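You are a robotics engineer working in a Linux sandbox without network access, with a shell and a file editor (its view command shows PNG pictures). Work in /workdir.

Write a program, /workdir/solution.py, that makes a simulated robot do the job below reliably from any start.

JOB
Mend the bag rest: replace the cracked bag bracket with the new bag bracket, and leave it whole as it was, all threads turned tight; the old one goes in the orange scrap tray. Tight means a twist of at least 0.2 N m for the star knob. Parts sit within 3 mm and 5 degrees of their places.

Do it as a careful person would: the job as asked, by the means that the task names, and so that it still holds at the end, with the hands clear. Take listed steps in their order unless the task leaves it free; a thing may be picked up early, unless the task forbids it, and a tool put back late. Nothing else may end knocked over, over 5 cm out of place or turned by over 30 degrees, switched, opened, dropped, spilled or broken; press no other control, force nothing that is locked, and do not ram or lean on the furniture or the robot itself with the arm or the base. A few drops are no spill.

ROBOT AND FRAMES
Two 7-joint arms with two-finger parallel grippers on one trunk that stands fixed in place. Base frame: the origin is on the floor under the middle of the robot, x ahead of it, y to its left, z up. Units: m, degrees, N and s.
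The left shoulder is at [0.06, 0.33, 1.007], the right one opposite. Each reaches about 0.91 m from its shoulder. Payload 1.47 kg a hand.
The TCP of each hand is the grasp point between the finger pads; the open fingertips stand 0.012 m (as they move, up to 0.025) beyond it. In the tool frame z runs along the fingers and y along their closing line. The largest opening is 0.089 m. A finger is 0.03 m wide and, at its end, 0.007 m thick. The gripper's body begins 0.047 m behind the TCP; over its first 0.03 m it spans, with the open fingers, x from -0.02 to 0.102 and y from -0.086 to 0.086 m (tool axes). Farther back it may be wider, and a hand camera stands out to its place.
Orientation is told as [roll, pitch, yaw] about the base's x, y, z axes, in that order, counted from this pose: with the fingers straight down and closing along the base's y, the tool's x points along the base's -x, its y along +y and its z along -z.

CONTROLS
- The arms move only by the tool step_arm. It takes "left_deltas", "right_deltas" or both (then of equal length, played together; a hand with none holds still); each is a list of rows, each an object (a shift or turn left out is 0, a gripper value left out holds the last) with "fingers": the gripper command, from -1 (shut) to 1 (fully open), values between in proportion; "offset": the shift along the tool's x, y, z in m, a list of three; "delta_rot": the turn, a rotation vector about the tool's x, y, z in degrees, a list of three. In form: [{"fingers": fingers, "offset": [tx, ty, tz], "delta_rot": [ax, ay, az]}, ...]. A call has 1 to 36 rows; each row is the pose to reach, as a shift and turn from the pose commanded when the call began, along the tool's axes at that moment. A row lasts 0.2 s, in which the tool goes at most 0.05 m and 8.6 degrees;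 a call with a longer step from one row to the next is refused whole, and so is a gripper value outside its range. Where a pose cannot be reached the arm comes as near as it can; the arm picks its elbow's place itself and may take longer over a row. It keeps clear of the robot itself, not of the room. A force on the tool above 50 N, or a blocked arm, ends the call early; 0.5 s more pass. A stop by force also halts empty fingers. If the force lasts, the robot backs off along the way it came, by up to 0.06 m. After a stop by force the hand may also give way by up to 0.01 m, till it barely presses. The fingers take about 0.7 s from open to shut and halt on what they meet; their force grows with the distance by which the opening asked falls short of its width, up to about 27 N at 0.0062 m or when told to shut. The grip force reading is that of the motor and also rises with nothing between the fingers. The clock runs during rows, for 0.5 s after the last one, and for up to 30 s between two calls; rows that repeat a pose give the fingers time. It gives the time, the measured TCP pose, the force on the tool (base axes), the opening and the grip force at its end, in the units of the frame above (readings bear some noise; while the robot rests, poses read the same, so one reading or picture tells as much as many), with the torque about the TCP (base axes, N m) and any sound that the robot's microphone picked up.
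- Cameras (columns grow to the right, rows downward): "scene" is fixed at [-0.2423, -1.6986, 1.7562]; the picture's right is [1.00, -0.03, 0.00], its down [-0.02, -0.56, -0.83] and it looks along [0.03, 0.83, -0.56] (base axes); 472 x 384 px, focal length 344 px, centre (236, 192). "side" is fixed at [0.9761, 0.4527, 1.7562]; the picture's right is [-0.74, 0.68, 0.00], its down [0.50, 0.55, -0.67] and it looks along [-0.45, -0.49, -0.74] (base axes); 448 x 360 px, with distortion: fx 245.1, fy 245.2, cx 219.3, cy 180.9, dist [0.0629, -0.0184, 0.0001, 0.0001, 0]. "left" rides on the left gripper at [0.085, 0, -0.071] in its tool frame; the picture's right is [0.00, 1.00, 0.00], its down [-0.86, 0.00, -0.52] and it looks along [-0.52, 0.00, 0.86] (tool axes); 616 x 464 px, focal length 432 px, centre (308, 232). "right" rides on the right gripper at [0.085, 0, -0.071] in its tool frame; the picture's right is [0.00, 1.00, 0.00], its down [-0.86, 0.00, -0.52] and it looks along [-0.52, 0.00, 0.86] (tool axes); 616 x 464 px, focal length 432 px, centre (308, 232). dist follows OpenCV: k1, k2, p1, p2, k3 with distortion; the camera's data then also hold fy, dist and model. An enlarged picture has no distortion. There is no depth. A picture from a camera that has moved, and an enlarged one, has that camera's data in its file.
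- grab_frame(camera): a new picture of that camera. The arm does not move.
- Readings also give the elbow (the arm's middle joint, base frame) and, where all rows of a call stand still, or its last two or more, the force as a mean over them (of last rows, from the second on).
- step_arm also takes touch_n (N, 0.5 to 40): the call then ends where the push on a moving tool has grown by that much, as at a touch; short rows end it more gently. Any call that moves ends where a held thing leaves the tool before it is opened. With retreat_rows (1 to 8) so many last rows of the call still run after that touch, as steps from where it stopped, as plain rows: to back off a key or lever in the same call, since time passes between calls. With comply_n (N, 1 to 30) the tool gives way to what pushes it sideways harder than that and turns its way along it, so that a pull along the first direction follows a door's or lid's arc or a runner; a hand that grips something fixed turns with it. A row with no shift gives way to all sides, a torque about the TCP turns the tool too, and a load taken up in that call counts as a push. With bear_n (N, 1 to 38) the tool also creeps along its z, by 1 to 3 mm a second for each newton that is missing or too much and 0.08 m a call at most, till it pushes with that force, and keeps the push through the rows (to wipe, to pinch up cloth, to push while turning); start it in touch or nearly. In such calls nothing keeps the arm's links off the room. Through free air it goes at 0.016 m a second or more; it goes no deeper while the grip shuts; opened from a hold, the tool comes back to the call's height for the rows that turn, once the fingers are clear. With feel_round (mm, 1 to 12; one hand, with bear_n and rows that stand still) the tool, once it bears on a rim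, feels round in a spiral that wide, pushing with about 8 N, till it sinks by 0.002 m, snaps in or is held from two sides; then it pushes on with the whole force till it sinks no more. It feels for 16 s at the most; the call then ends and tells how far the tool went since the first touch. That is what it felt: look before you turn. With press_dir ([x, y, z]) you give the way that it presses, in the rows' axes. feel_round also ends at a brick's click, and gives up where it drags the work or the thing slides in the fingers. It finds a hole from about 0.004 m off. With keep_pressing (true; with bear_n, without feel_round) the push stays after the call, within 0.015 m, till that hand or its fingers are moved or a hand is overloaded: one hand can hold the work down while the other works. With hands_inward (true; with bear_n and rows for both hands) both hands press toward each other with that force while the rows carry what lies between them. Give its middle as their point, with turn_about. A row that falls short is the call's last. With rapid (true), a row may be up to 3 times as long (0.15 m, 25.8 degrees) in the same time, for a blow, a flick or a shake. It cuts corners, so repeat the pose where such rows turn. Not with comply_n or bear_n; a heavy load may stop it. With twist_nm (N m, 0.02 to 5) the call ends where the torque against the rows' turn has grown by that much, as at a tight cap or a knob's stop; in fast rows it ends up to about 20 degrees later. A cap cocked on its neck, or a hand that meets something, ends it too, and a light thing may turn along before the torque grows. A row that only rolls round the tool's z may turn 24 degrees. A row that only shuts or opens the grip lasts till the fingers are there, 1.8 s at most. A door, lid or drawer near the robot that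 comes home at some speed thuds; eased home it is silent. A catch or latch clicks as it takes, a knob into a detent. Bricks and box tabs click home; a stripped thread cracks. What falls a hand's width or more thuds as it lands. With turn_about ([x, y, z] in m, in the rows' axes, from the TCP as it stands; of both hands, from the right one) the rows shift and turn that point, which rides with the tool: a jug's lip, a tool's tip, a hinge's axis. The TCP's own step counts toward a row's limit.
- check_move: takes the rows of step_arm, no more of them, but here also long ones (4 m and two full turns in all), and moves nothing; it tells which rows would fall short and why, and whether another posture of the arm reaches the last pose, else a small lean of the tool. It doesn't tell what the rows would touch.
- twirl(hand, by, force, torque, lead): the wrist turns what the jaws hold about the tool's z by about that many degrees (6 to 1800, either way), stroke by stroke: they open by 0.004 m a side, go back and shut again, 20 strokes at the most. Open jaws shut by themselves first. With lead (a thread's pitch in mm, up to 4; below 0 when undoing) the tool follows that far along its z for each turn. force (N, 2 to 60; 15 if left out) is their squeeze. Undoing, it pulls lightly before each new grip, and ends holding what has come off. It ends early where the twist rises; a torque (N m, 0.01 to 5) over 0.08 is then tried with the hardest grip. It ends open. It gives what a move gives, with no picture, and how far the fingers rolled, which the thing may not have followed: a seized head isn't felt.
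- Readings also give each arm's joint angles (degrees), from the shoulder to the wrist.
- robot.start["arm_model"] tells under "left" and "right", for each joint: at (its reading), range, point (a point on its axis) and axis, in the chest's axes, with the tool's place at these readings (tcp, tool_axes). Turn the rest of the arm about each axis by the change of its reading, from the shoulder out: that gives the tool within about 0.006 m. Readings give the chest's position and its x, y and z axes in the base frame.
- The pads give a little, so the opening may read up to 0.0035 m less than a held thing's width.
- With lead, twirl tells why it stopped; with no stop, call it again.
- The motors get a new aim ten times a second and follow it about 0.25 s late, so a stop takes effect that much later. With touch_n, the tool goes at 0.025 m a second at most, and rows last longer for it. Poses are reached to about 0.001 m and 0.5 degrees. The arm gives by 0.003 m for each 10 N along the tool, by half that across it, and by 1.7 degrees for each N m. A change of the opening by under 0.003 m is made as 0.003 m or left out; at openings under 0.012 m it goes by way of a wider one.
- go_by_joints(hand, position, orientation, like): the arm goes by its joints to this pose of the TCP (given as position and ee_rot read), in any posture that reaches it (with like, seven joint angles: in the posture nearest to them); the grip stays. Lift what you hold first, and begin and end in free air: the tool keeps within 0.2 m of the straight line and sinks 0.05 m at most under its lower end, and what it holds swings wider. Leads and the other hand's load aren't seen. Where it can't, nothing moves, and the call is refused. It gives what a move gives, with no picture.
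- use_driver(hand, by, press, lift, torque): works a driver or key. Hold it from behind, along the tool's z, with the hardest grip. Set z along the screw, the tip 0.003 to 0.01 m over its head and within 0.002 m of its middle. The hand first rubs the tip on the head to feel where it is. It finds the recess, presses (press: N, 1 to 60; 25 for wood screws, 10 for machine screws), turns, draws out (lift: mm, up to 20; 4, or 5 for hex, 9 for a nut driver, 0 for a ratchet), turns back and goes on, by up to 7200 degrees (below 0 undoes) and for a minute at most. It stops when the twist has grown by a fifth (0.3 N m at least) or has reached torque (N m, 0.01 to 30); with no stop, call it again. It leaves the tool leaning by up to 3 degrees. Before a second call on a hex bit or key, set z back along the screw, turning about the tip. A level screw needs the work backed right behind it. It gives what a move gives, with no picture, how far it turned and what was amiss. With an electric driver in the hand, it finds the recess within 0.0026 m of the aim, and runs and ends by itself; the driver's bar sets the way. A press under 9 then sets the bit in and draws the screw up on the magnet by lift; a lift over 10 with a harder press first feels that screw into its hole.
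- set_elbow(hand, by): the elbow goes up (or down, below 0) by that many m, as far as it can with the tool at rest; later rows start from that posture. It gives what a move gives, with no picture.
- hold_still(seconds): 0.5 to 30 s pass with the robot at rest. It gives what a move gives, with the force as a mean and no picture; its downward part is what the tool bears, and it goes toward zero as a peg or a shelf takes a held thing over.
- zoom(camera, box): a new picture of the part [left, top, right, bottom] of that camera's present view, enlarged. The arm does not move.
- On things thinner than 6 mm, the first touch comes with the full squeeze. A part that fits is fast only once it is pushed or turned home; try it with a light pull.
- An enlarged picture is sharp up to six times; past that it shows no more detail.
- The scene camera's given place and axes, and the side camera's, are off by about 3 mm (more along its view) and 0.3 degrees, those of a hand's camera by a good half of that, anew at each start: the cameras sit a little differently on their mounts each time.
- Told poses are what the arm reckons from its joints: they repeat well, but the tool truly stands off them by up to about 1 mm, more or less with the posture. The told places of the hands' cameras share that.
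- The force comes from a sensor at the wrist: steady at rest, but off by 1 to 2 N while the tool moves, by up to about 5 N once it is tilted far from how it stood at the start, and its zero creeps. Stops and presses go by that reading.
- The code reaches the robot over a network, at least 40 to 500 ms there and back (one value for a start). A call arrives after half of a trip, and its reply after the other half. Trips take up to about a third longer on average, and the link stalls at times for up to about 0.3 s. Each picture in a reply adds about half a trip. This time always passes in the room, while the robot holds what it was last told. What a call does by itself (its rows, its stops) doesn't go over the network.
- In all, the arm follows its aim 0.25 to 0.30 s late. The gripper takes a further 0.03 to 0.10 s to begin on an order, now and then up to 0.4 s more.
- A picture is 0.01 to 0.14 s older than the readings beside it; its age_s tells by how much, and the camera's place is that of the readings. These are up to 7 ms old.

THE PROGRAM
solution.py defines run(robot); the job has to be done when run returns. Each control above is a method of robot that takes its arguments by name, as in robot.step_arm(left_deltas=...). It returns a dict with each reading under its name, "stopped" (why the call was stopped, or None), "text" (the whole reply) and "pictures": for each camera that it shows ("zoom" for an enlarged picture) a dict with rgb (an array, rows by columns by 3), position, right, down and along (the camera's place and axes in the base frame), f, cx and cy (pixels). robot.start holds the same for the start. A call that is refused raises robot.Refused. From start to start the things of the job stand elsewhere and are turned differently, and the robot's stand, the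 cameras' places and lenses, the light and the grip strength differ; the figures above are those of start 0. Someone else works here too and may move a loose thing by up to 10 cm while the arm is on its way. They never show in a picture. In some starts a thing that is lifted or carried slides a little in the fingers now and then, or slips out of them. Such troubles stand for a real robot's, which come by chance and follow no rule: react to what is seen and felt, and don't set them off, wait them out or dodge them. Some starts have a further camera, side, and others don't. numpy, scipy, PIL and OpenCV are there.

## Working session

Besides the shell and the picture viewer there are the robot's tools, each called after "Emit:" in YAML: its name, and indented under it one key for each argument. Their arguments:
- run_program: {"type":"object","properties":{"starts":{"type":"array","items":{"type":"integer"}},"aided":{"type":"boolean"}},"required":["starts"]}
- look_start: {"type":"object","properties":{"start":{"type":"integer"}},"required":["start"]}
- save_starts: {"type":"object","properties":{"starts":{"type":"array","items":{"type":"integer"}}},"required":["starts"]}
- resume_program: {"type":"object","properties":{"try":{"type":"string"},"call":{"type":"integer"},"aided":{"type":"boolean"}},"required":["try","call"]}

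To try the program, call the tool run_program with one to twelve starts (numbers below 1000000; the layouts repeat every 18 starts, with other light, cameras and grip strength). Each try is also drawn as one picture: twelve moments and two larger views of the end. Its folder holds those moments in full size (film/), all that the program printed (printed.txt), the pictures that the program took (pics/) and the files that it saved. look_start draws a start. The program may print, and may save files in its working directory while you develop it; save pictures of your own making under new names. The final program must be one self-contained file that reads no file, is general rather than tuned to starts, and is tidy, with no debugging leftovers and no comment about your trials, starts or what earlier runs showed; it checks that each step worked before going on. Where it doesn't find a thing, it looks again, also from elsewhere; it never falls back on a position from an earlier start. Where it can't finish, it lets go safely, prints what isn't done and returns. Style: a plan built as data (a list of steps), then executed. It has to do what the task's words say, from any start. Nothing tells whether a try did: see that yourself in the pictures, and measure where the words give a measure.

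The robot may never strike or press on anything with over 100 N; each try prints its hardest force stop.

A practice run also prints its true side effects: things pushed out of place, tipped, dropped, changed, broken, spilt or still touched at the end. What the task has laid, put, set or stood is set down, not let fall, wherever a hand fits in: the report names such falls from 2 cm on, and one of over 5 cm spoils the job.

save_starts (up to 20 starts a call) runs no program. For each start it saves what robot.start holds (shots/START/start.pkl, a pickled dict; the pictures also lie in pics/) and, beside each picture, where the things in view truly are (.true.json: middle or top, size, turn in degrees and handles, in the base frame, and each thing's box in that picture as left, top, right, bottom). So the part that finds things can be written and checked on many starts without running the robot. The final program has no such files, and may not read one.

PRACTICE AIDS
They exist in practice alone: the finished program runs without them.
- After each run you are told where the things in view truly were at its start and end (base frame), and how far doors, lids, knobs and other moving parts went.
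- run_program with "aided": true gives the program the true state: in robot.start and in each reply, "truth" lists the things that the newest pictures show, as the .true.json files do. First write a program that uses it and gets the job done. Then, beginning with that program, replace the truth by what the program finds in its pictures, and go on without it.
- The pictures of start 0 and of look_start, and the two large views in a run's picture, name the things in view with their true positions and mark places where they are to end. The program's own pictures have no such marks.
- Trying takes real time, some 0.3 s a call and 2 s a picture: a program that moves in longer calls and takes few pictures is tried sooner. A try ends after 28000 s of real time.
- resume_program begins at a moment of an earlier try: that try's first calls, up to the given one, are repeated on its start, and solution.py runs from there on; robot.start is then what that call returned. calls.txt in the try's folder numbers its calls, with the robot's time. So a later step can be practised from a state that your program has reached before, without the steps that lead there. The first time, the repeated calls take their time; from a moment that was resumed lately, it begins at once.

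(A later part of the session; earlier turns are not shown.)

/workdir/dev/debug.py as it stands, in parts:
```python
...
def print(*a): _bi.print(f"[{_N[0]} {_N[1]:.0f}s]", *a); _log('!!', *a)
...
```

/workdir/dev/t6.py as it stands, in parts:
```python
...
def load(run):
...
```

```bash
cd /workdir && cat src/f_job.py
```

```text
# ---------------------------------------------------------------- the job

class Job:
    """What is known of the bench, and the actions that the plan is made of."""

    def __init__(self, robot):
        self.robot = robot
        self.hands = [Hand(robot, "left"), Hand(robot, "right")]
        self.middle = np.mean([hand.pose[1, 3] for hand in self.hands])
        self.things = {thing.name: thing for thing in (
            Thing("first knob", KNOB, frame((-STUD_PITCH / 2, 0, KNOB_SEAT)), fitted=True),
            Thing("second knob", KNOB, frame((STUD_PITCH / 2, 0, KNOB_SEAT)), fitted=True),
            Thing("clamp plate", PLATE, frame((0, 0, PLATE_SEAT)), fitted=True),
            Thing("cracked bracket", BRACKET, frame((0, 0, BRACKET_SEAT)), fitted=True, cracked=True),
            Thing("new bracket", BRACKET, frame((0, 0, BRACKET_SEAT))),
            Thing("scrap tray", TRAY))}
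        self.tray = self.things["scrap tray"]
        self.knobs = [thing for thing in self.things.values() if thing.part is KNOB]
        self.rest = self.bench = self.fitter = None
        self.views = [(hand, hand.view(robot.start["pictures"][hand.side])) for hand in self.hands]

    # Going about

    def travel(self, hand, goal, width=None):
        """Go to a pose low over the bench, but clear of all that stands on it."""
        for other in self.hands:
            if other is not hand and self.bench is not None:
                self.withdraw(other)
        self.cross(hand, goal, width)

    def cross(self, hand, goal, width=None):
        hand.raise_elbow()
        way = [hand.aim] + [hand.within_reach(pose) for pose in hand.way(hand.aim, goal, 0.025)]
        if self.bench is not None:
            points = np.concatenate([hand_points(hand.width), hand_points(width or hand.width)])
            if hand.load is not None:
                points = np.concatenate([points, placed(hand.held, hand.load.part.points)])
            heights = self.bench.heights(hand.load, grow=0.015)
            lifts = [max(0, 0.014 - self.bench.clearance(heights, placed(pose, points))) for pose in way]
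            lifts = ndimage.maximum_filter1d(lifts, 3)
            way = [hand.within_reach(raised(pose, lift)) for pose, lift in zip(way, lifts)]
        corners = [hand.aim, way[0], *way, way[-1], goal]
        hand.follow([pose for pair in zip(corners, corners[1:]) for pose in hand.way(*pair, 0.035)], width)

    def withdraw(self, hand):
        home = hand.upright(np.multiply(HOME, (1, hand.sign, 1)), 30)
        if apart(hand.pose, home) > 0.02:
            self.cross(hand, home)

    def release(self, hand, part):
        """Let go and draw back far enough to see the part."""
        hand.open_to(part.width + 0.010)
        clear = hand.within_reach(raised(hand.aim, part.middle_height + 0.004), 0)
        hand.follow(hand.way(hand.aim, clear, 0.012) + hand.way(
            clear, hand.within_reach(clear @ frame((0, 0, -0.04 - 0.1 * part.length))), 0.025))

    # Finding things

    def lookouts(self, near=None):
        """Views of the bench from one place after another, beginning over a pose if one is given."""
        hands = [hand for hand in self.hands if hand.load is not None] or self.hands
        if near is not None:
            hand = min(hands, key=lambda h: np.linalg.norm(h.shoulder - near[:3, 3]))
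            for roll, back in ((30, 0.05), (180, -0.02)):
                over = hand.upright(near[:3, 3] * (1, 1, 0) + (-back, 0, self.bench.top + 0.22), roll)
                self.travel(hand, hand.within_reach(over, 0.02), FULL_OPEN)
                yield hand, hand.look_past_load()
        for (x, y, z), hand in itertools.product(LOOKOUTS, hands):
            over = frame((x, self.middle + hand.sign * y, z)) @ FINGERS_DOWN
            if not 0 < hand.roll_at(over) < ROLL_RANGE[1]:
                over = hand.upright(over[:3, 3], 5)
            self.travel(hand, hand.within_reach(over, 0.02), FULL_OPEN)
            yield hand, hand.look_past_load()

    def sight(self, thing, view):
        """The pose of a thing that stands loose on the bench, if this view shows it."""
        part, top = thing.part, self.rest[2, 3]
        others = [t for t in self.things.values() if t is not thing and t.pose is not None and not t.lost]
        if part is KNOB:
            poses = [pose for pose in upright_knobs(view, top) if apart(pose, thing.pose) < 0.35
                     and all(apart(pose, other.pose) > 0.015 for other in others)]
            return min(poses, key=lambda pose: apart(pose, thing.pose), default=None)

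        def is_it(pose, match, share):
            mixed_up = part is BRACKET and shows_crack(view, pose) == (not thing.cracked)
            return match > 0.5 and share > 0.5 and not mixed_up

        if thing.pose is not None:
            guess = frame((*thing.pose[:2, 3], top), heading(thing.pose))
            fit = fit_edges(view, part, guess, (0.004, 0.004, 0, 0, 0, 3))
            if fit[1] > 0.52 and is_it(*fit):
                return fit[0]
        step = part.width / 6
        centres = self.rest[:3, 3] + grid(np.arange(-0.2, 0.25, step), np.arange(-0.55, 0.55, step), [0])
        if part is TRAY:
            likely = view.channel("orange") > 0.5
        else:
            likely = ndimage.binary_dilation(~bare_bench(view, self.rest), iterations=3) & (view.clear > 0)
            for pose, other in [(self.rest, REST_FOOT)] + [(t.pose, t.part) for t in others]:
                centres = centres[~covers(other, pose, centres)]
        centres = centres[view.under(likely, centres + (0, 0, part.middle_height)) > 0]
        if thing.pose is not None:
            centres = centres[np.linalg.norm(centres[:, :2] - thing.pose[:2, 3], axis=1) < 0.22]
        return next((fit[0] for fit in search_edges(view, part, centres) if is_it(*fit)), None)

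    def find(self, thing, view=None):
        """Bring a thing's pose up to date: from a view, or else by looking about."""
        for _, view in itertools.chain([(None, view)] if view else [], self.lookouts(thing.pose)):
            pose = self.sight(thing, view)
            if pose is not None:
                thing.pose, thing.lost = pose, False
                return
        thing.lost = True
        raise Mishap(f"the {thing.name} is not to be seen standing on the bench")

    def survey(self):
        """Find the rest, the tray and the new bracket, and map the bench."""
        loose = [thing for thing in self.things.values() if not thing.fitted]
        tried = 0
        for hand, view in self.lookouts():
            self.views.append((hand, view))
            if self.rest is None:
                self.set_rest(sight_rest(view))
            if self.rest is not None:
                for (_, view), thing in itertools.product(self.views[2 + tried:], loose):
                    if thing.pose is None:
                        thing.pose = self.sight(thing, view)
                tried = len(self.views) - 2
                if tried > 1 and all(thing.pose is not None for thing in loose):
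                    return self.map_bench()
        raise Mishap("the rest, the tray or the new bracket is not to be seen")

    def set_rest(self, rest):
        self.rest = rest
        for thing in self.things.values():
            if thing.fitted and rest is not None:
                thing.pose = rest @ thing.seat

    def map_bench(self):
        self.bench = Bench(self.rest, list(self.things.values()), [view for _, view in self.views])

    # Measuring the rest

    def measure_rest(self):
        """Each hand that can work at the rest learns where the studs are and how its camera sits."""
        def slack(hand):
            return min(hand.slack(knob.pose @ grip_pose(KNOB)) for knob in self.knobs)

        other, self.fitter = sorted(self.hands, key=slack)
        sightings = self.sight_knobs(self.fitter)
        self.calibrate(self.fitter, sightings, 0.005)
        self.rest = self.fitter.rest = raised(self.fitter.rest, self.knob_excess(self.knobs[0]))
        self.calibrate(self.fitter, sightings, 0.0003)
        self.set_rest(self.fitter.rest)
        if slack(other) > -0.055:
            self.calibrate(other, self.sight_knobs(other), 0.0007)
        for thing in self.things.values():
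            if not thing.fitted:
                self.refine_survey(thing)
        self.map_bench()

    def refine_survey(self, thing):
        fits, guess = [], frame((*thing.pose[:2, 3], self.rest[2, 3]), heading(thing.pose))
        for hand, view in self.views[2:]:
            view.correct(hand.camera_error)
            fits.append(fit_edges(view, thing.part, guess, (0.004, 0.004, 0, 0, 0, 2)))
        thing.pose = max(fits, key=lambda fit: merit(*fit[1:]))[0]

    def sight_knobs(self, hand):
        """The pixels of the knobs' holes, seen with the wrist rolled to four sides."""
        over = hand.within_reach(hand.upright(placed(self.rest, (0, 0, 0.148)), 45), 0.015)
        self.travel(hand, over, FULL_OPEN)
        sightings = []
        for turn in range(4):
            if turn:
                hand.roll(90 * hand.sign)
            view = hand.look()
            for pose, knob in itertools.product(upright_knobs(view, self.rest[2, 3] + KNOB_SEAT), self.knobs):
                if apart(pose, self.rest @ knob.seat) < 0.015:
                    sightings.append((view, knob, view.project(placed(pose, (0, 0, KNOB.height)))))
        if len(sightings) < 5:
            raise Mishap(f"the {hand.side} camera does not show the knobs")
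        return sightings

    def calibrate(self, hand, sightings, height_doubt):
        spread = np.array([0.02, 0.02, height_doubt, 5] + [0.002] * 3 + [0.2] * 3)

        def unpack(units):
            values = units * spread
            return self.rest @ frame(values[:3], values[3]), values[4:]

        def misfit(units):
            (rest, error), misses = unpack(units), []
            for view, knob, pixel in sightings:
                view.correct(error)
                misses.append(view.project(placed(rest @ knob.seat, (0, 0, KNOB.height))) - pixel)
            return np.append(np.ravel(misses) / 0.7, units)

        fit = least_squares(misfit, np.zeros(10), loss="soft_l1")
        if np.median(abs(fit.fun[:-10])) > 3:
            raise Mishap(f"the {hand.side} camera's views of the knobs disagree")
        hand.rest, hand.camera_error = unpack(fit.x)

    def knob_excess(self, knob):
        """By how much a knob's top stands above its place when seated, felt with the shut fingers."""
        hand = self.fitter
        top = placed(hand.rest @ knob.seat, (0, 0, KNOB.height + fingertip(0)))
        on_top = hand.upright(top, np.clip(hand.roll_at(hand.pose), *ROLL_RANGE))
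        self.travel(hand, raised(on_top, 0.014), 0.0)
        if not hand.feel(raised(on_top, -0.010), 0.0015):
            raise Mishap(f"the {knob.name} is not to be felt")
        excess = hand.pose[2, 3] - top[2]
        hand.move(raised(on_top, 0.014))
        return excess

    # Choosing grips

    def strain(self, hand, tool, rise, heights, width):
        """The cost of working at a tool pose: infinite out of reach, high close to other things."""
        slack = min(hand.slack(tool), hand.slack(raised(tool, rise)))
        if slack < 0.003 or not ROLL_RANGE[0] - 5 < hand.roll_at(tool) < ROLL_RANGE[1] + 3:
            return np.inf
        overlap = -self.bench.clearance(heights, placed(tool, hand_points(width)))
        return 100 * max(0, 0.025 - slack) + 300 * max(0, overlap)

    def goals(self, thing, place, hand):
        """The poses in which a hand may leave a thing at a place, and how far above it comes in."""
        if place == "studs":
            return [] if hand.rest is None else [hand.rest @ thing.seat], STUD_TOP + 0.008 - thing.seat[2, 3]
        if place == "tray":
            return [self.tray.pose @ frame((x, 0, TRAY_FLOOR)) for x in (0, -0.006, 0.006)], TRAY.height + 0.012
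        return self.bench.free_spots(thing, hand if thing.part is BRACKET else self.fitter), 0.02

    def best_goal(self, hand, part, held, goals, rise, heights, roll):
        """Of the goals and the part's like turns, the pose that a grip reaches best, with its cost."""
        best = np.inf, None
        for (rank, goal), turn in itertools.product(enumerate(goals), part.turns):
            if 0.1 * rank < best[0]:
                pose = goal @ frame(yaw=turn)
                tool = pose @ inverse(held)
                cost = (self.strain(hand, tool, rise, heights, part.width + 2 * FINGER_ROOM)
                        + 0.1 * rank + abs(hand.roll_at(tool) - roll) / 400)
                best = min(best, (cost, pose), key=lambda option: option[0])
        return best

    def choose_grip(self, thing, place):
        """The hand and grip that serve both to take a thing and to leave it at a place, if any do."""
        part, best = thing.part, (np.inf, None)
        heights = self.bench.heights(thing, grow=0.005)
        goal_heights = self.bench.heights(thing, self.tray, grow=0.005) if place == "tray" else heights
        styles = sorted((abs(pitch) / 14 + abs(shift) * 15 + abs(lean) / 2, pitch, shift * part.length, lean)
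                        for pitch, shift, lean in itertools.product(
                            (0, 10, -10, 20, 30), (0, 0.07, -0.07, 0.14, -0.14, 0.22, -0.22),
                            (0, 4, -4, 7, -7, 10, -10) if place == "bench" and not thing.fitted else (0,)))
        for hand in self.hands:
            starts, lift = self.goals(thing, "studs", hand) if thing.fitted else ([thing.pose], 0.02)
            goals, rise = self.goals(thing, place, hand)
            for cost, pitch, offset, lean in styles:
                cost += 0.3 * (hand is not self.fitter)
                if cost < best[0]:
                    grip = grip_pose(part, pitch, offset, lean)
                    held = inverse(grip)
                    taking, start = self.best_goal(hand, part, held, starts, lift, heights, 180)
                    if cost + taking < best[0]:
                        roll = hand.roll_at(start @ grip)
                        cost += taking + self.best_goal(hand, part, held, goals, rise, goal_heights, roll)[0]
                        best = min(best, (cost, (hand, start, grip)), key=lambda option: option[0])
        return best[1]

    # Taking and leaving

    def pick_up(self, thing, place):
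        """Take a thing with a grip that will serve at a place. Returns the hand that has it."""
        part = thing.part
        for hand in self.hands:
            if hand.load is thing:
                return hand
        if thing.lost:
            self.find(thing)
        for _ in range(4):
            choice = self.choose_grip(thing, place)
            if choice is None and place != "bench" and not thing.fitted:
                self.set_down(self.pick_up(thing, "bench"))
                continue
            if choice is None:
                raise Mishap(f"the {thing.name} is out of reach")
            hand, pose, grip = choice
            hover = hand.within_reach(pose @ grip @ frame((0, 0, -0.05 - 0.18 * part.length)), 0.008)
            self.travel(hand, hover, part.width + 2 * FINGER_ROOM)
            if thing.fitted:
                break
            self.find(thing, hand.look())
            turn = 0 if part is KNOB else wrapped(heading(thing.pose) - heading(pose), 180)
            if apart(thing.pose, pose) < 0.008 and abs(turn) < 5 and apart(hand.pose, hover) < 0.01:
                pose = frame(thing.pose[:3, 3], heading(pose) + turn)
                break
        else:
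            raise Mishap(f"the {thing.name} does not stay in one place")
        self.close_on(hand, thing, pose @ grip)
        hand.held = inverse(hand.pose) @ pose
        hand.held[1, 3] = inverse(grip)[1, 3]
        self.lift_off(hand)
        return hand

    def close_on(self, hand, thing, tool):
        """Bring the open fingers down round a thing and shut them on it."""
        part = thing.part
        hand.move(hand.within_reach(raised(tool, part.height + 0.002)))
        hand.settle(hand.within_reach(raised(tool, part.height + 0.002)))
        if hand.feel(tool, 0.004, 4):
            raise Mishap(f"the fingers met something on their way round the {thing.name}")
        hand.settle(tool)
        before = hand.force
        hand.play([(STILL, STILL, 0.0)])
        if not hand.grips(part):
            raise Mishap(f"the fingers shut to {hand.width:.3f} m, not on the {thing.name}")
        push = (hand.force - before) * (1, 1, 0)
        if thing.fitted and np.linalg.norm(push) > 4:
            hand.move(frame(push * SIDE_GIVE) @ hand.pose)
        hand.load = thing

    def lift_off(self, hand):
        """Draw the load straight up, off the studs if it is on them."""
        thing = hand.load
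        height = self.rest[2, 3] + (STUD_TOP + 0.006 if thing.fitted else 0.015)
        for _ in range(4):
            before = hand.force
            goal = raised(hand.pose, height - hand.load_height())
            try:
                if not hand.feel(goal, 0.005, 12) or apart(hand.pose, goal) < 0.003:
                    thing.fitted = False
                    return
            except Mishap:
                thing.fitted = thing.fitted and hand.load is not None
                raise
            hand.move(frame((hand.force - before) * (1, 1, 0) * SIDE_GIVE - (0, 0, 0.002)) @ hand.pose)
        raise Mishap(f"the {thing.name} sticks")

    def check_grip(self, hand):
        """See how the load sits in the fingers now."""
        thing, view, pose = hand.load, hand.look(), hand.pose @ hand.held
        if thing.part is KNOB:
            seen, match, _ = fit_edges(view, KNOB, pose, (0.0025, 0.0025, 0, 0, 0, 0))
            good = match > 0.5 and apart(seen, pose) < 0.002
        else:
            fits = [fit_edges(view, thing.part, pose, np.multiply((0.003, 0.0006, 0.002, 0, 2, 0.4), wide))
                    for wide in (1, (3, 1, 3, 1, 3, 1))]
            seen, match, _ = fits[int(merit(*fits[1][1:]) > merit(*fits[0][1:]) + 0.02)]
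            good = match > 0.5
        if good:
            hand.held = inverse(hand.pose) @ seen
        return good

    def carry(self, hand, place):
        """Bring the load over a place. Returns the pose in which it is to be left."""
        thing = hand.load
        goals, rise = self.goals(thing, place, hand)
        heights = self.bench.heights(thing, self.tray if place == "tray" else None, grow=0.005)
        _, goal = self.best_goal(hand, thing.part, hand.held, goals, rise, heights, hand.roll_at(hand.pose))
        if goal is None:
            raise Mishap(f"this grip does not bring the {thing.name} to the {place}")
        self.travel(hand, hand.tool_for(raised(goal, rise)))
        return goal

    def lower(self, hand, goal):
        """Lower the load till it is borne. Returns how far above the goal it stands then."""
        if not hand.feel(hand.tool_for(raised(goal, -0.007))):
            hand.move(hand.tool_for(raised(goal, 0.02)))
            raise Mishap(f"nothing bears the {hand.load.name}")
        return hand.load_height() - goal[2, 3]

    def set_down(self, hand):
        """Stand the load on a free spot of the bench."""
        thing = hand.load
        goal = self.carry(hand, "bench")
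        if thing.part is not KNOB and self.check_grip(hand):
            hand.move(hand.tool_for(raised(goal, 0.015)))
        if self.lower(hand, goal) > 0.012:
            self.bench.ground[self.bench.index(placed(goal, thing.part.points))] = 0.05
            hand.move(hand.tool_for(raised(goal, 0.04)))
            raise Mishap(f"something is in the way of the {thing.name}")
        thing.pose = goal
        self.release(hand, thing.part)
        self.find(thing, hand.look())

    def slip_on(self, hand):
        """Slide the load down the studs as far as it goes without being turned."""
        thing = hand.load
        goal = self.carry(hand, "studs")
        over = raised(goal, STUD_TOP + 0.003 - thing.seat[2, 3])
        for radius in (3, 4.5, 6):
            if not self.check_grip(hand):
                break
            hand.settle(hand.tool_for(over))
            gap = self.lower(hand, raised(goal, thing.undone))
            if gap > 0.003:
                hand.feel_for_holes(radius)
                gap = hand.load_height() - goal[2, 3] - thing.undone
            if abs(gap) < 0.003:
                thing.fitted, thing.pose = True, goal
                return
            hand.feel(raised(hand.pose, over[2, 3] + 0.004 - hand.load_height()), 0.004, 15)
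        raise Mishap(f"the {thing.name} does not go onto the studs in this grip")

    # Threads

    def knob_grip(self, knob):
        """Where the TCP grips a knob on its stud."""
        return placed(raised(self.fitter.rest @ knob.seat, knob.undone), grip_pose(KNOB)[:3, 3])

    def come_to_knob(self, knob, direction):
        """Put the open fingers round a knob on its stud, wound back for a stroke."""
        hand = self.fitter
        tool = hand.upright(self.knob_grip(knob), ROLL_RANGE[0 if direction * hand.sign > 0 else 1])
        self.travel(hand, hand.within_reach(raised(tool, 0.025)), KNOB.width + 2 * FINGER_ROOM)
        hand.move(raised(tool, KNOB.height))
        if hand.feel(tool, 0.004, 4):
            raise Mishap(f"the fingers met something on their way round the {knob.name}")
        hand.settle(tool)

    def stroke(self, knob, direction, **options):
        """Shut on the knob and turn it anticlockwise (1) or clockwise (-1). Returns whether that ended early."""
        hand, angle = self.fitter, direction * np.ptp(ROLL_RANGE)
        before = hand.roll_at(hand.pose)
        stopped = hand.roll(angle, THREAD_LEAD * angle / 360, 0.0, **options)
        if not hand.grips(KNOB):
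            raise Mishap(f"the fingers are not on the {knob.name}")
        turns = direction * abs(hand.roll_at(hand.pose) - before) / 360
        knob.undone = np.clip(knob.undone + THREAD_LEAD * turns, 0, THREAD_LENGTH)
        return stopped

    def wind_back(self, knob, direction):
        """Open, come back onto the stud's axis, and roll to where a stroke begins."""
        hand = self.fitter
        angle = hand.sign * (ROLL_RANGE[0 if direction * hand.sign > 0 else 1] - hand.roll_at(hand.pose))
        if hand.roll(angle, 0, KNOB.width + 0.010, self.knob_grip(knob)):
            raise Mishap("the hand was stopped while winding back")

    @staticmethod
    def comes_free(hand):
        """Whether the knob in the fingers follows a light pull."""
        start, before = hand.pose, hand.force
        hand.feel(raised(start, 0.005), 0.0015, 5)
        free = hand.pose[2, 3] - start[2, 3] > 0.0035 and before[2] - hand.force[2] < 3.5
        if not free:
            hand.move(start)
        return free

    def unscrew(self, knob):
        hand = self.fitter
        self.come_to_knob(knob, 1)
        for _ in range(STROKES):
            self.stroke(knob, 1)
            if knob.undone > THREAD_LENGTH - 0.8 * THREAD_LEAD and self.comes_free(hand):
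                hand.load, hand.held = knob, inverse(grip_pose(KNOB))
                return self.lift_off(hand)
            self.wind_back(knob, 1)
        raise Mishap(f"the {knob.name} does not come off")

    def screw_down(self, knob):
        """Run a knob down its thread and tighten it."""
        hand = self.fitter
        self.come_to_knob(knob, -1)
        for _ in range(STROKES):
            stopped = self.stroke(knob, -1, twist_nm=0.12)
            self.wind_back(knob, -1)
            if stopped:
                break
        twist = self.tighten(hand)
        self.release(hand, KNOB)
        if twist < TIGHT + 0.03:
            raise Mishap(f"the {knob.name} takes a twist of only {twist:.2f} N m")

    @staticmethod
    def tighten(hand):
        """Turn in small steps till the wrist feels the twist aimed at. Returns the most it felt."""
        zero, twists = hand.twist, [0.0]
        hand.play([(STILL, STILL, 0.0)])
        while len(twists) < 32 and np.mean(twists[-2:]) < TIGHT_AIM:
            hand.roll(-2.5)
            twists.append(hand.twist - zero)
        return np.convolve(twists, (0.5, 0.5), "valid").max()

    # The plan's steps

    def take_off(self, name):
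        """Take a part off the rest and stand it on the bench."""
        thing = self.things[name]
        if thing.fitted and thing.part is KNOB:
            self.unscrew(thing)
        if thing.fitted or any(hand.load is thing for hand in self.hands):
            self.set_down(self.pick_up(thing, "bench"))
        elif thing.lost:
            self.find(thing)

    def scrap(self, name):
        """Lay a part in the tray."""
        thing = self.things[name]
        hand = self.pick_up(thing, "tray")
        for _ in range(3):
            goal = self.carry(hand, "tray")
            self.check_grip(hand)
            seen, match, share = fit_edges(hand.look_past_load(), TRAY, self.tray.pose, (0.001, 0.003, 0, 0, 0, 1.5))
            if match > 0.45 and share > 0.1 and apart(seen, self.tray.pose) < 0.005:
                goal, self.tray.pose = seen @ inverse(self.tray.pose) @ goal, seen
                break
            self.find(self.tray)
        else:
            raise Mishap("the tray does not stay in one place")
        hand.move(hand.tool_for(raised(goal, TRAY.height + 0.004)))
        if self.lower(hand, goal) > 0.005:
            hand.move(hand.tool_for(raised(goal, TRAY.height + 0.015)))
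            raise Mishap(f"the {thing.name} stops short of the tray's floor")
        thing.pose = goal
        self.release(hand, thing.part)
        thing.pose, match, _ = fit_edges(hand.look(), thing.part, goal, (0.003, 0.003, 0, 0, 0, 2))
        if match < 0.35:
            thing.lost = True
            raise Mishap(f"the {thing.name} is not to be seen in the tray")

    def fit(self, name):
        """Put the bracket or the plate over the studs."""
        thing = self.things[name]
        hand = self.pick_up(thing, "studs")
        self.slip_on(hand)
        self.release(hand, thing.part)
        _, match, _ = fit_edges(hand.look(), thing.part, thing.pose, (0.0008, 0.0008, 0, 0, 0, 0.6))
        if match < 0.35:
            raise Mishap(f"the {thing.name} is not to be seen on its seat")

    def screw_on(self, name):
        """Put a knob on its stud, turn it tight and feel that it is seated."""
        knob = self.things[name]
        if not knob.fitted:
            hand = self.pick_up(knob, "studs")
            knob.undone = THREAD_LENGTH
            self.slip_on(hand)
            if self.comes_free(hand):
                self.lift_off(hand)
                raise Mishap(f"the {knob.name} has not taken the thread")
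            self.release(hand, KNOB)
        self.screw_down(knob)
        excess = self.knob_excess(knob)
        if abs(excess) > 0.002:
            raise Mishap(f"the {knob.name} is tight {excess:.4f} m above its seat")

    def recover(self):
        """Put down safely whatever is held, and draw the hands up."""
        for hand in self.hands:
            hand.read(self.robot.hold_still(seconds=0.5))
            if hand.load is not None and not hand.load.fitted:
                self.set_down(hand)
            elif self.bench is not None and hand.pose[2, 3] < self.bench.top + 0.13:
                hand.open_to(max(hand.width + 0.010, 0.036))
                hand.feel(hand.within_reach(raised(hand.pose, 0.04)), 0.005, 10)

    def clear_hands(self):
        for hand in self.hands:
            self.withdraw(hand)


PLAN = [
    ("find the rest, the tray and the new bracket", Job.survey),
    ("measure the rest", Job.measure_rest),
    ("unscrew the first knob", Job.take_off, "first knob"),
    ("unscrew the second knob", Job.take_off, "second knob"),
    ("lift off the clamp plate", Job.take_off, "clamp plate"),
    ("lay the cracked bracket in the scrap tray", Job.scrap, "cracked bracket"),
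    ("fit the new bracket", Job.fit, "new bracket"),
    ("put the clamp plate back", Job.fit, "clamp plate"),
    ("screw the first knob tight", Job.screw_on, "first knob"),
    ("screw the second knob tight", Job.screw_on, "second knob"),
]


def attempt(robot, what, action, *arguments):
    """Whether an action ran through; if not, says why."""
    try:
        action(*arguments)
        return True
    except (Mishap, robot.Refused) as mishap:
        print(f"Trouble ({what}): {mishap}")
        return False


def run(robot):
    job = Job(robot)
    for number, (what, action, *arguments) in enumerate(PLAN):
        for _ in range(TRIES):
            if attempt(robot, what, action, job, *arguments):
                break
            any(attempt(robot, "let go safely", job.recover) for _ in range(TRIES))
        else:
            print("Not done:", "; ".join(step[0] for step in PLAN[number:]))
            break
    else:
        print("Done: the new bracket is fitted, both knobs are tight and the cracked bracket is in the tray.")
    any(attempt(robot, "clear the hands", job.clear_hands) for _ in range(TRIES))
```

```bash
cd /workdir && ls; ls dev runs 2>/dev/null | head -80; cat dev/debug.py; cat dev/show.sh; python - <<'E'
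import pickle,glob
f=sorted(glob.glob('shots/*/start.pkl'))[0]
s=pickle.load(open(f,'rb'))
print(f); import pprint; pprint.pprint(s['arm_model'])
E
```

```text
build.sh
clean.py
dev
mont.py
pics
runs
shots
solution.py
src
start0
tab.py
dev:
cam.py
debug.py
ed.py
fake.py
lib0.py
show.sh
t1.py
t2.py
t3.py
t4.py
t5.py
t6.py
tight.py

runs:
002_start0
003_start2
004_start2
005_start1
005_start14
005_start15
005_start17
006_start6
007_start6
008_start6
009_start6
010_start6
011_start5
012_start5
013_start0
013_start1
013_start17
013_start6
014_start1
015_start0
015_start1
015_start17
015_start6
016_start0
017_start20
017_start21
017_start22
017_start26
017_start27
017_start32
017_start33
017_start35


# ======== development logging (not part of the final program)
import pickle as _pk, time as _time, builtins as _bi, traceback as _tb
_LOG = open('debug.txt', 'w'); _N = [0, 0.0]; _TRUTH = {}; _META = []; _FITS = []
def _P(T): return 'None' if T is None else f"({T[0,3]:.4f},{T[1,3]:.4f},{T[2,3]:.4f} y{heading(T):.1f} t{tilt(T):.1f})"
def _log(*a): _bi.print(f"[{_N[0]} {_N[1]:.0f}s]", *a, file=_LOG, flush=True)
def print(*a): _bi.print(f"[{_N[0]} {_N[1]:.0f}s]", *a); _log('!!', *a)
_SHORT = {'new bag bracket': 'new', 'cracked bag bracket': 'old', 'clamp plate': 'plate', 'star knob': 'knob', 'orange scrap tray': 'tray'}
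class _Proxy:
    def __init__(s, r): s._r = r; s.start = r.start; s.Refused = r.Refused
    def __getattr__(s, name):
        f = getattr(s._r, name)
        def call(**kw):
            _N[0] += 1
            r = f(**kw)
            _N[1] = r.get('t', _N[1])
            if name == 'grab_frame':
                t = r.get('truth')
                if t:
                    t = t['things'] if isinstance(t, dict) else t
                    _TRUTH['now'] = t
                    _log('   truth', ' '.join(f"{_SHORT[x['name']]}({x['centre'][0]:.3f},{x['centre'][1]:.3f},{x['centre'][2]-x['size'][2]/2:.3f} y{x['yaw']:.0f} t{x['tilt']})" for x in t if x['name'] in _SHORT))
            else:
                h = 'left' if ('left_deltas' in kw or kw.get('hand') == 'left') else 'right'
                rows = kw.get(h + '_deltas', [])
                o = {k: v for k, v in kw.items() if not k.endswith('deltas') and k != 'press_dir'}
                extra = [l for l in r['text'].split('\n') if not l.startswith(('left_', 'right_', 'chest', 't:', 'truth', 'stopped', 'right joints', 'left joints'))]
                _log('     .', h[0], name[:4], len(rows), o or '', r[h + '_position'], r[h + '_ee_rot'], 'F', r[h + '_ft_force'], 'Tz', r[h + '_torque'][2], 'w', r[h + '_gripper_width'], 'g', round(r[h + '_grip_force']), 'j', ','.join(str(round(x)) for x in r[h + '_joint angles']), ('STOP ' + r['stopped'][:110]) if r['stopped'] else '', ' '.join(extra)[:200])
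            return r
        return call
_look = Hand.look
def _look2(self):
    v = _look(self); v.n = _N[0]
    _META.append(dict(n=_N[0], side=self.side, tool=self.pose, width=self.width, err=self.camera_error, held=self.held, load=self.load and self.load.name, truth=_TRUTH.get('now'), rest=self.rest))
    _pk.dump((_META, _FITS), open('meta.pkl', 'wb'))
    return v
Hand.look = _look2
_fit = fit_edges; _QUIET = [0]
def fit_edges(view, part, pose, spread):
    r = _fit(view, part, pose, spread)
    name = {id(KNOB): 'KNOB', id(PLATE): 'PLATE', id(BRACKET): 'BRACKET', id(TRAY): 'TRAY'}[id(part)]
    if not _QUIET[0]:
        _FITS.append((getattr(view, 'n', 0), name, pose, spread, r))
        d = inverse(pose) @ r[0]
        _log('   fit', name, _P(r[0]), f"m{r[1]:.2f} s{r[2]:.2f} d", np.round(d[:3, 3] * 1e3, 1), np.round(Rotation.from_matrix(d[:3, :3]).as_rotvec(degrees=True), 1))
    return r
_search = search_edges
def search_edges(view, part, centres, count=6):
    _QUIET[0] = 1; t = _time.process_time(); r = _search(view, part, centres, count); _QUIET[0] = 0
    _log('   search', len(centres), f"{_time.process_time()-t:.1f}s", [f"{_P(p)} m{m:.2f} s{s:.2f}" for p, m, s in r[:3]])
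    return r
_crack = shows_crack
def shows_crack(view, pose):
    r = _crack(view, pose); _log('   crack', r); return r
def _trace(name):
    f = getattr(Job, name); static = isinstance(Job.__dict__[name], staticmethod)
    def show(x):
        if isinstance(x, np.ndarray) and x.shape == (4, 4): return _P(x)
        if isinstance(x, Thing): return x.name
        if isinstance(x, Hand): return x.side
        if isinstance(x, (float, np.floating)): return f"{x:.4f}"
        if isinstance(x, tuple): return '(' + ' '.join(map(show, x)) + ')'
        return str(x)[:30] if isinstance(x, (str, int, bool, np.bool_, type(None))) else '_'
    def g(*a, **k):
        r = f(*a, **k)
        _log(' <', name, *[show(x) for x in a[0 if static else 1:]], '->', show(r))
        if name == 'calibrate': _log('     rest', _P(a[1].rest), 'cam', np.round(a[1].camera_error * ([1e3] * 3 + [1] * 3), 2), len(a[2]))
        if name == 'map_bench': b = a[0].bench; _pk.dump((b.ground, b.heights(), b.corner, b.front), open('map.pkl', 'wb'))
        return r
    setattr(Job, name, staticmethod(g) if static else g)
for _n in ('sight', 'calibrate', 'knob_excess', 'choose_grip', 'pick_up', 'check_grip', 'carry', 'lower', 'set_down', 'slip_on', 'comes_free', 'unscrew', 'tighten', 'recover', 'map_bench'):
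    if _n in Job.__dict__: _trace(_n)
_attempt = attempt
def attempt(robot, what, action, *a):
    _log('==', what); return _attempt(robot, what, action, *a)
_run = run
def run(robot):
    try: _run(_Proxy(robot))
    except Exception: print(_tb.format_exc()[-900:])
    _pk.dump((_META, _FITS), open('meta.pkl', 'wb'))
    print('cpu', round(_time.process_time()))
#!/bin/bash
awk -v a=$2 -v b=$3 '{n=substr($1,2)+0} n>=a&&n<=b' /workdir/runs/$1/debug.txt | grep -v "${5:-truth}" | sed 's/     \. /. /; s/stopped in row/row/; s/the force on the tool changed by as much as was asked.*/touch/' | cut -c1-${4:-200}
shots/0/start.pkl
{'left': {'at': [76.86, -23.67, -51.88, 122.82, -19.27, 73.21, -146.84],
          'axis': [[0.0, 0.0, -1.0],
                   [0.9738, 0.2274, 0.0],
                   [0.0913, -0.3909, -0.9159],
                   [0.4374, 0.842, -0.3158],
                   [-0.8013, 0.5243, 0.2882],
                   [0.5476, 0.8368, 0.0003],
                   [-0.0007, 0.0002, 1.0]],
          'point': [[0.06, 0.33, 0.0],
                    [0.06, 0.33, 0.0],
                    [0.0333, 0.4445, 0.2684],
                    [0.0802, 0.425, 0.2814],
                    [0.3863, 0.2553, 0.2527],
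                    [0.3863, 0.2553, 0.2527],
                    [0.45, 0.2137, 0.1558]],
          'range': [[-175.0, 175.0],
                    [-116.0, 118.0],
                    [-175.0, 175.0],
                    [-3.0, 181.0],
                    [-175.0, 175.0],
                    [-95.0, 178.0],
                    [-175.0, 175.0]],
          'slides': [False, False, False, False, False, False, False],
          'tcp': [0.4501, 0.2136, 0.006],
          'tool_axes': [[-1.0, 0.0006, -0.0007],
                        [0.0006, 1.0, -0.0002],
                        [0.0007, -0.0002, -1.0]]},
 'right': {'at': [82.64, -27.82, -47.86, 116.3, -20.4, 83.56, -139.31],
           'axis': [[0.0, 0.0, 1.0],
                    [-0.9918, 0.128, 0.0],
                    [-0.0598, -0.4629, 0.8844],
                    [-0.5815, 0.7363, 0.3461],
                    [0.7538, 0.6476, -0.111],
                    [-0.6517, 0.7585, -0.0005],
                    [0.0011, 0.0003, -1.0]],
           'point': [[0.06, -0.33, 0.0],
                     [0.06, -0.33, 0.0],
                     [0.0425, -0.4656, 0.2591],
                     [0.0851, -0.4397, 0.2756],
                     [0.367, -0.2331, 0.3097],
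                     [0.367, -0.2331, 0.3097],
                     [0.4247, -0.1836, 0.2128]],
           'range': [[-175.0, 175.0],
                     [-116.0, 118.0],
                     [-175.0, 175.0],
                     [-3.0, 181.0],
                     [-175.0, 175.0],
                     [-95.0, 178.0],
                     [-175.0, 175.0]],
           'slides': [False, False, False, False, False, False, False],
           'tcp': [0.4249, -0.1835, 0.063],
           'tool_axes': [[-1.0, 0.0005, -0.0011],
                         [0.0005, 1.0, 0.0003],
                         [0.0011, 0.0003, -1.0]]}}
```

```bash
cd /workdir && cat runs/017_start35/printed.txt; grep -n "j " runs/017_start35/debug.txt | awk '{print}' | sed -E 's/.*\[([0-9]+) [0-9]+s\] +\. ([lr]) (....) ([0-9]+) (\{[^}]*\})? *(\[[^]]*\]) (\[[^]]*\]).* j ([-0-9,]+)(.*)/\1 \2 \3 \4 \6 \7 \8\9/' | cut -c1-150 | tail -60
```

```text
[65 159s] Trouble (unscrew the second knob): the right hand did not arrive (out of reach)
[69 163s] Trouble (let go safely): the right hand did not arrive (out of reach)
[73 168s] Trouble (unscrew the second knob): the right hand did not arrive (out of reach)
[77 172s] Trouble (unscrew the second knob): the right hand did not arrive (out of reach)
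[81 177s] Trouble (unscrew the second knob): the right hand did not arrive (out of reach)
[83 179s] Not done: unscrew the second knob; lift off the clamp plate; lay the cracked bracket in the scrap tray; fit the new bracket; put the clamp plate back; screw the first knob tight; screw the second knob tight
[86 187s] cpu 9
22 l set_ 0 [0.4195, 0.3493, 1.0502] [0.1, 0.2, 33.1] 17,-24,-16,126,-7,78,-144  left hand out of reach, approached as far as the arm can: row 1
23 l step 23 [0.6653, -0.0164, 0.8863] [0.1, 0.0, 15.3] 30,55,-1,47,1,78,-135  
25 l step 4 [0.6645, -0.0166, 0.8857] [0.0, 0.1, 105.4] 37,56,-16,48,14,78,-50  
27 l step 4 [0.6653, -0.016, 0.8855] [0.0, 0.1, -164.7] 41,57,-27,47,23,79,37  
29 l step 4 [0.6656, -0.0161, 0.8863] [0.1, 0.1, -74.6] 46,60,-40,46,34,82,123  
31 l step 26 [0.5021, 0.2286, 0.9944] [0.0, 0.1, 116.9] 47,-5,-33,117,-3,67,-48  
32 l step 14 [0.4208, 0.3506, 1.05] [-0.3, -0.1, 33.3] 54,-35,-44,125,-24,83,-127  
33 r set_ 0 [0.4202, -0.3491, 1.0511] [0.0, 0.0, -33.4] 149,26,-157,126,10,78,-159  right hand out of reach, approached as far as the arm can: row 1
34 r step 25 [0.5721, -0.1777, 0.9366] [0.3, 0.0, 161.6] 150,-21,-127,104,-19,64,48  
35 r step 18 [0.6773, -0.0607, 0.8605] [0.1, -0.1, 47.7] 175,-60,-126,63,-46,78,175  right hand out of reach, approached as far as the arm can: row 18
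36 r step 1 [0.6775, -0.0605, 0.8527] [0.4, -0.4, 47.7] 175,-60,-126,64,-46,76,176  
37 r step 5 [0.6779, -0.0613, 0.8386] [0.4, -0.4, 47.7] 175,-61,-126,64,-47,75,176  right hand out of reach, approached as far as the arm can: row 5 (
38 r step 1 [0.6781, -0.0614, 0.8373] [0.4, -0.4, 47.7] 175,-60,-128,64,-45,74,175  right hand out of reach, approached as far as the arm can: row 1 (
39 r step 1 [0.6783, -0.0626, 0.836] [0.4, -0.4, 47.7] 175,-60,-128,65,-45,74,175  right hand out of reach, approached as far as the arm can: row 1 (r
40 r step 1 [0.6783, -0.0625, 0.8356] [0.4, -0.4, 47.2] 175,-60,-128,65,-45,74,176  right hand out of reach, approached as far as the arm can: row 1 (
41 r step 14 [0.6775, -0.0599, 0.8361] [0.6, 0.3, -2.1] 169,-76,-100,62,-72,88,-128  
42 r step 16 [0.679, -0.0586, 0.8357] [0.6, -0.7, 47.5] 175,-62,-126,64,-46,74,176  
43 r step 14 [0.6802, -0.0601, 0.8355] [0.8, 0.2, -2.7] 169,-76,-100,61,-73,88,-128  
44 r step 16 [0.6788, -0.0606, 0.8362] [0.9, -0.7, 47.2] 175,-61,-128,64,-44,74,175  
45 r step 14 [0.6789, -0.06, 0.8366] [0.7, 0.3, -3.0] 169,-76,-100,62,-72,88,-128  
46 r step 15 [0.6792, -0.0606, 0.8367] [1.4, -0.9, 46.8] 175,-61,-128,64,-44,74,175  
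47 r step 14 [0.6797, -0.0597, 0.8371] [0.6, 0.3, -3.4] 170,-76,-100,61,-72,88,-128  
48 r step 15 [0.6798, -0.0591, 0.8368] [0.8, -0.8, 47.6] 175,-61,-127,64,-46,74,176  
49 r step 14 [0.6804, -0.0601, 0.8372] [0.9, 0.3, -2.7] 169,-76,-99,61,-73,88,-128  
50 r step 16 [0.6787, -0.0602, 0.8383] [1.2, -0.9, 47.0] 175,-60,-128,64,-44,74,175  
51 r step 14 [0.6795, -0.0599, 0.8379] [0.7, 0.6, -3.3] 170,-76,-100,61,-72,88,-128  
52 r step 15 [0.6787, -0.0601, 0.8387] [1.0, -0.8, 46.8] 175,-61,-127,64,-45,74,176  
53 r step 14 [0.6794, -0.0596, 0.8397] [1.1, 0.3, -3.3] 169,-76,-99,62,-72,88,-127  
54 r step 4 [0.6793, -0.0595, 0.8449] [1.1, 0.3, -2.9] 169,-76,-99,61,-72,89,-128  
55 r step 2 [0.6798, -0.0584, 0.854] [1.1, 0.3, -2.4] 170,-75,-99,60,-72,90,-129  
56 r set_ 0 [0.6794, -0.0591, 0.854] [1.1, 0.2, -2.4] 175,-61,-124,62,-47,77,-134  right hand out of reach, approached as far as the arm can: row 1
57 r step 10 [0.5816, -0.0218, 0.788] [-0.1, 0.2, 0.3] 169,-56,-123,90,-52,64,-121  
58 r step 14 [0.5813, -0.0215, 0.7672] [-0.1, 0.2, 0.3] 169,-58,-124,90,-53,62,-120 STOP stopped in row 13 (right hand): the force on the tool changed
59 r hold 0 [0.5813, -0.0215, 0.7672] [-0.1, 0.2, 0.3] 169,-58,-124,90,-53,62,-120  
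60 r step 1 [0.5813, -0.0215, 0.7672] [-0.1, 0.2, 0.3] 169,-58,-124,90,-53,62,-120  
61 r step 4 [0.5815, -0.0221, 0.832] [-0.1, 0.1, 0.2] 167,-54,-118,89,-50,68,-122  
63 r set_ 0 [0.582, -0.0216, 0.832] [-0.1, 0.2, 0.3] 175,-45,-132,90,-36,62,-128  right hand out of reach, approached as far as the arm can: row 1
64 r step 25 [0.6331, -0.0054, 0.8454] [-0.2, 0.1, -165.2] 175,-61,-119,70,-52,76,38  
65 r step 22 [0.65, -0.0009, 0.862] [-0.4, 0.1, 143.5] 175,-78,-92,60,-78,94,92  right hand out of reach, approached as far as the arm can: row 8 (row
66 r hold 0 [0.6497, -0.0007, 0.862] [-0.2, 0.2, 143.4] 175,-78,-92,60,-78,94,92  
67 r hold 0 [0.6497, -0.0007, 0.8619] [-0.2, 0.2, 143.4] 175,-78,-92,60,-78,94,92  
68 r step 1 [0.6497, -0.0007, 0.8619] [-0.2, 0.2, 143.4] 175,-78,-92,60,-78,94,92  
69 r step 8 [0.65, -0.0029, 0.8731] [-0.2, 0.2, 143.4] 175,-77,-92,59,-78,95,92  right hand out of reach, approached as far as the arm can: row 3 (row
70 r hold 0 [0.6498, -0.0027, 0.8732] [-0.2, 0.2, 143.4] 175,-77,-92,59,-78,95,92  
71 r hold 0 [0.6498, -0.0027, 0.8732] [-0.2, 0.2, 143.4] 175,-77,-92,59,-78,95,92  
72 r set_ 0 [0.6498, -0.0027, 0.8732] [-0.2, 0.2, 143.4] 175,-77,-92,59,-78,95,92  right hand out of reach, approached as far as the arm can: row 1
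73 r step 17 [0.651, -0.0032, 0.8723] [-0.3, 0.1, 139.7] 175,-77,-92,59,-78,95,95  right hand out of reach, approached as far as the arm can: row 3 (r
74 r hold 0 [0.6511, -0.0031, 0.8725] [-0.4, 0.1, 139.7] 175,-77,-92,59,-78,95,95  
75 r hold 0 [0.6511, -0.0031, 0.8724] [-0.4, 0.1, 139.7] 175,-77,-92,59,-78,95,95  
76 r set_ 0 [0.6511, -0.0031, 0.8725] [-0.4, 0.1, 139.7] 175,-77,-92,59,-78,95,95  right hand out of reach, approached as far as the arm can: row 1
77 r step 17 [0.6522, -0.0034, 0.8721] [-0.4, 0.1, 135.9] 176,-77,-92,59,-77,94,99  right hand out of reach, approached as far as the arm can: row 3 (
78 r hold 0 [0.6521, -0.0033, 0.8722] [-0.4, 0.1, 135.9] 176,-77,-92,59,-77,94,99  
79 r hold 0 [0.6522, -0.0034, 0.8722] [-0.4, 0.1, 135.9] 176,-77,-92,59,-77,94,99  
80 r set_ 0 [0.6522, -0.0034, 0.8722] [-0.4, 0.1, 135.9] 176,-77,-92,59,-77,94,99  right hand out of reach, approached as far as the arm can: row 1
81 r step 16 [0.6533, -0.0041, 0.8712] [-0.4, 0.1, 132.4] 176,-77,-93,59,-77,94,102  right hand out of reach, approached as far as the arm can: row 3 
82 r hold 0 [0.6533, -0.0041, 0.8713] [-0.4, 0.1, 132.4] 176,-77,-93,59,-77,94,102  
83 r hold 0 [0.6533, -0.0041, 0.8713] [-0.4, 0.1, 132.4] 176,-77,-93,59,-77,94,102  
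84 r set_ 0 [0.6533, -0.0041, 0.8713] [-0.4, 0.1, 132.4] 176,-77,-93,59,-77,94,102  right hand out of reach, approached as far as the arm can: row 1
85 r step 26 [0.4531, -0.3015, 1.023] [0.2, 0.5, -61.2] 116,-87,-50,117,-66,122,-58  
86 r step 6 [0.4197, -0.3502, 1.0488] [0.4, 0.0, -33.2] 113,-91,-42,118,-64,131,-86  
```

```bash
cd /workdir && cat runs/017_start22/printed.txt; n=$(grep -n "left the" runs/017_start22/debug.txt | head -1 | cut -d: -f1); sed -n "$((n-14)),$((n+8))p" runs/017_start22/debug.txt | cut -c1-260; ls runs/017_start22 runs/017_start22/film; grep -l "left the tool" runs/*/debug.txt
```

```text
[99 272s] Trouble (lift off the clamp plate): the clamp plate left the fingers
[141 377s] Trouble (lift off the clamp plate): the clamp plate is not to be seen standing on the bench
[184 485s] Trouble (lift off the clamp plate): the clamp plate is not to be seen standing on the bench
[227 591s] Trouble (lift off the clamp plate): the clamp plate is not to be seen standing on the bench
[229 596s] Not done: lift off the clamp plate; lay the cracked bracket in the scrap tray; fit the new bracket; put the clamp plate back; screw the first knob tight; screw the second knob tight
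[231 600s] cpu 47
[86 250s] == lift off the clamp plate
[86 250s]  < choose_grip clamp plate bench -> (right (0.6813,-0.0752,0.7969 y-90.0 t0.0) (0.0000,0.0000,0.0281 y180.0 t180.0))
[87 255s]      . r step 13  [0.681, -0.0749, 0.8931] [0.0, -0.2, -90.1] F [0.1, -0.6, -0.5] Tz -0.01 w 0.0445 g 0 j 7,49,27,62,-21,74,-58  
[88 256s]      . r step 3  [0.6815, -0.0744, 0.8355] [0.1, -0.1, -90.1] F [0.2, -0.3, 0.1] Tz -0.01 w 0.0445 g 0 j 7,52,26,67,-22,66,-57  
[89 258s]      . r step 1  [0.6811, -0.0744, 0.835] [0.0, -0.1, -90.0] F [0.0, -0.5, -0.1] Tz -0.01 w 0.0445 g 0 j 7,51,26,67,-22,66,-57  
[90 259s]      . r step 1  [0.6812, -0.0746, 0.8346] [0.0, -0.1, -90.0] F [0.1, -0.1, -0.2] Tz -0.01 w 0.0445 g 0 j 7,51,26,67,-22,66,-57  
[91 260s]      . r step 1  [0.6812, -0.0746, 0.8346] [0.0, -0.1, -90.0] F [-0.1, -0.3, -0.1] Tz 0.0 w 0.0445 g 0 j 7,51,26,67,-22,66,-57  
[92 262s]      . r step 3 {'touch_n': 4} [0.6818, -0.0754, 0.8243] [0.0, -0.2, -90.0] F [0.3, -0.3, 0.1] Tz 0.0 w 0.0445 g 0 j 7,52,26,67,-23,65,-57  
[93 263s]      . r step 1  [0.6813, -0.0752, 0.8244] [0.0, -0.1, -90.0] F [0.1, 0.1, 0.0] Tz 0.0 w 0.0445 g 0 j 6,52,26,68,-23,65,-57  
[94 264s]      . r step 1  [0.6811, -0.0752, 0.8243] [0.0, -0.1, -90.0] F [0.1, -0.1, 0.2] Tz 0.0 w 0.0445 g 0 j 6,52,26,68,-23,65,-57  
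[95 265s]      . r step 1  [0.6812, -0.075, 0.8253] [0.0, -0.1, -90.0] F [-0.1, -0.4, 0.1] Tz 0.0 w 0.0445 g 0 j 6,52,26,68,-23,65,-57  
[96 266s]      . r step 1  [0.6811, -0.0751, 0.825] [0.0, -0.1, -90.0] F [-0.2, -0.6, 0.1] Tz 0.0 w 0.024 g 28 j 6,52,26,68,-22,65,-57  
[97 269s]      . r step 6 {'touch_n': 12} [0.681, -0.0755, 0.853] [0.0, -0.1, -90.0] F [0.0, -0.5, -0.8] Tz 0.0 w 0.024 g 28 j 7,50,26,66,-22,68,-57  
[97 269s]  < pick_up clamp plate bench -> right
[98 270s]      . r step 18  [0.6746, -0.1036, 0.8788] [0.1, 0.2, -102.4] F [0.2, -0.3, -0.3] Tz -0.01 w 0.0 g 21 j 4,44,25,72,-18,68,-48 STOP stopped in row 4 (right hand): the held thing left the tool; the commanded pose is now the measured one 
[99 272s]      . r hold 0 {'seconds': 0.5} [0.6744, -0.1036, 0.879] [0.0, 0.1, -102.3] F [0.1, -0.6, -0.2] Tz -0.01 w 0.0 g 21 j 4,44,25,72,-18,68,-48  
[99 272s] !! Trouble (lift off the clamp plate): the clamp plate left the fingers
[99 272s] == let go safely
[100 273s]      . r hold 0 {'seconds': 0.5} [0.6744, -0.1036, 0.8789] [0.0, 0.1, -102.3] F [-0.1, -0.3, -0.4] Tz 0.0 w 0.0 g 20 j 4,44,25,72,-18,68,-48  
[101 275s]      . r hold 0 {'seconds': 0.5} [0.6744, -0.1036, 0.8789] [0.0, 0.1, -102.3] F [-0.1, -0.3, -0.2] Tz 0.0 w 0.0 g 21 j 4,44,25,72,-18,68,-48  
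[101 275s]  < recover -> None
[101 275s] == lift off the clamp plate
[102 279s]      . r step 18  [0.6238, -0.1033, 0.9593] [-0.1, -0.1, -8.1] F [-0.1, -0.4, -0.3] Tz -0.01 w 0.0888 g 0 j -10,35,44,80,-24,75,-136  
runs/017_start22:
calls.txt
debug.txt
film
film.png
map.pkl
meta.pkl
pics
printed.txt
solution.py

runs/017_start22/film:
00_0s.png
01_30s.png
02_55s.png
03_88s.png
04_117s.png
05_150s.png
06_210s.png
07_263s.png
08_329s.png
09_408s.png
10_510s.png
11_600s.png
runs/017_start22/debug.txt
```

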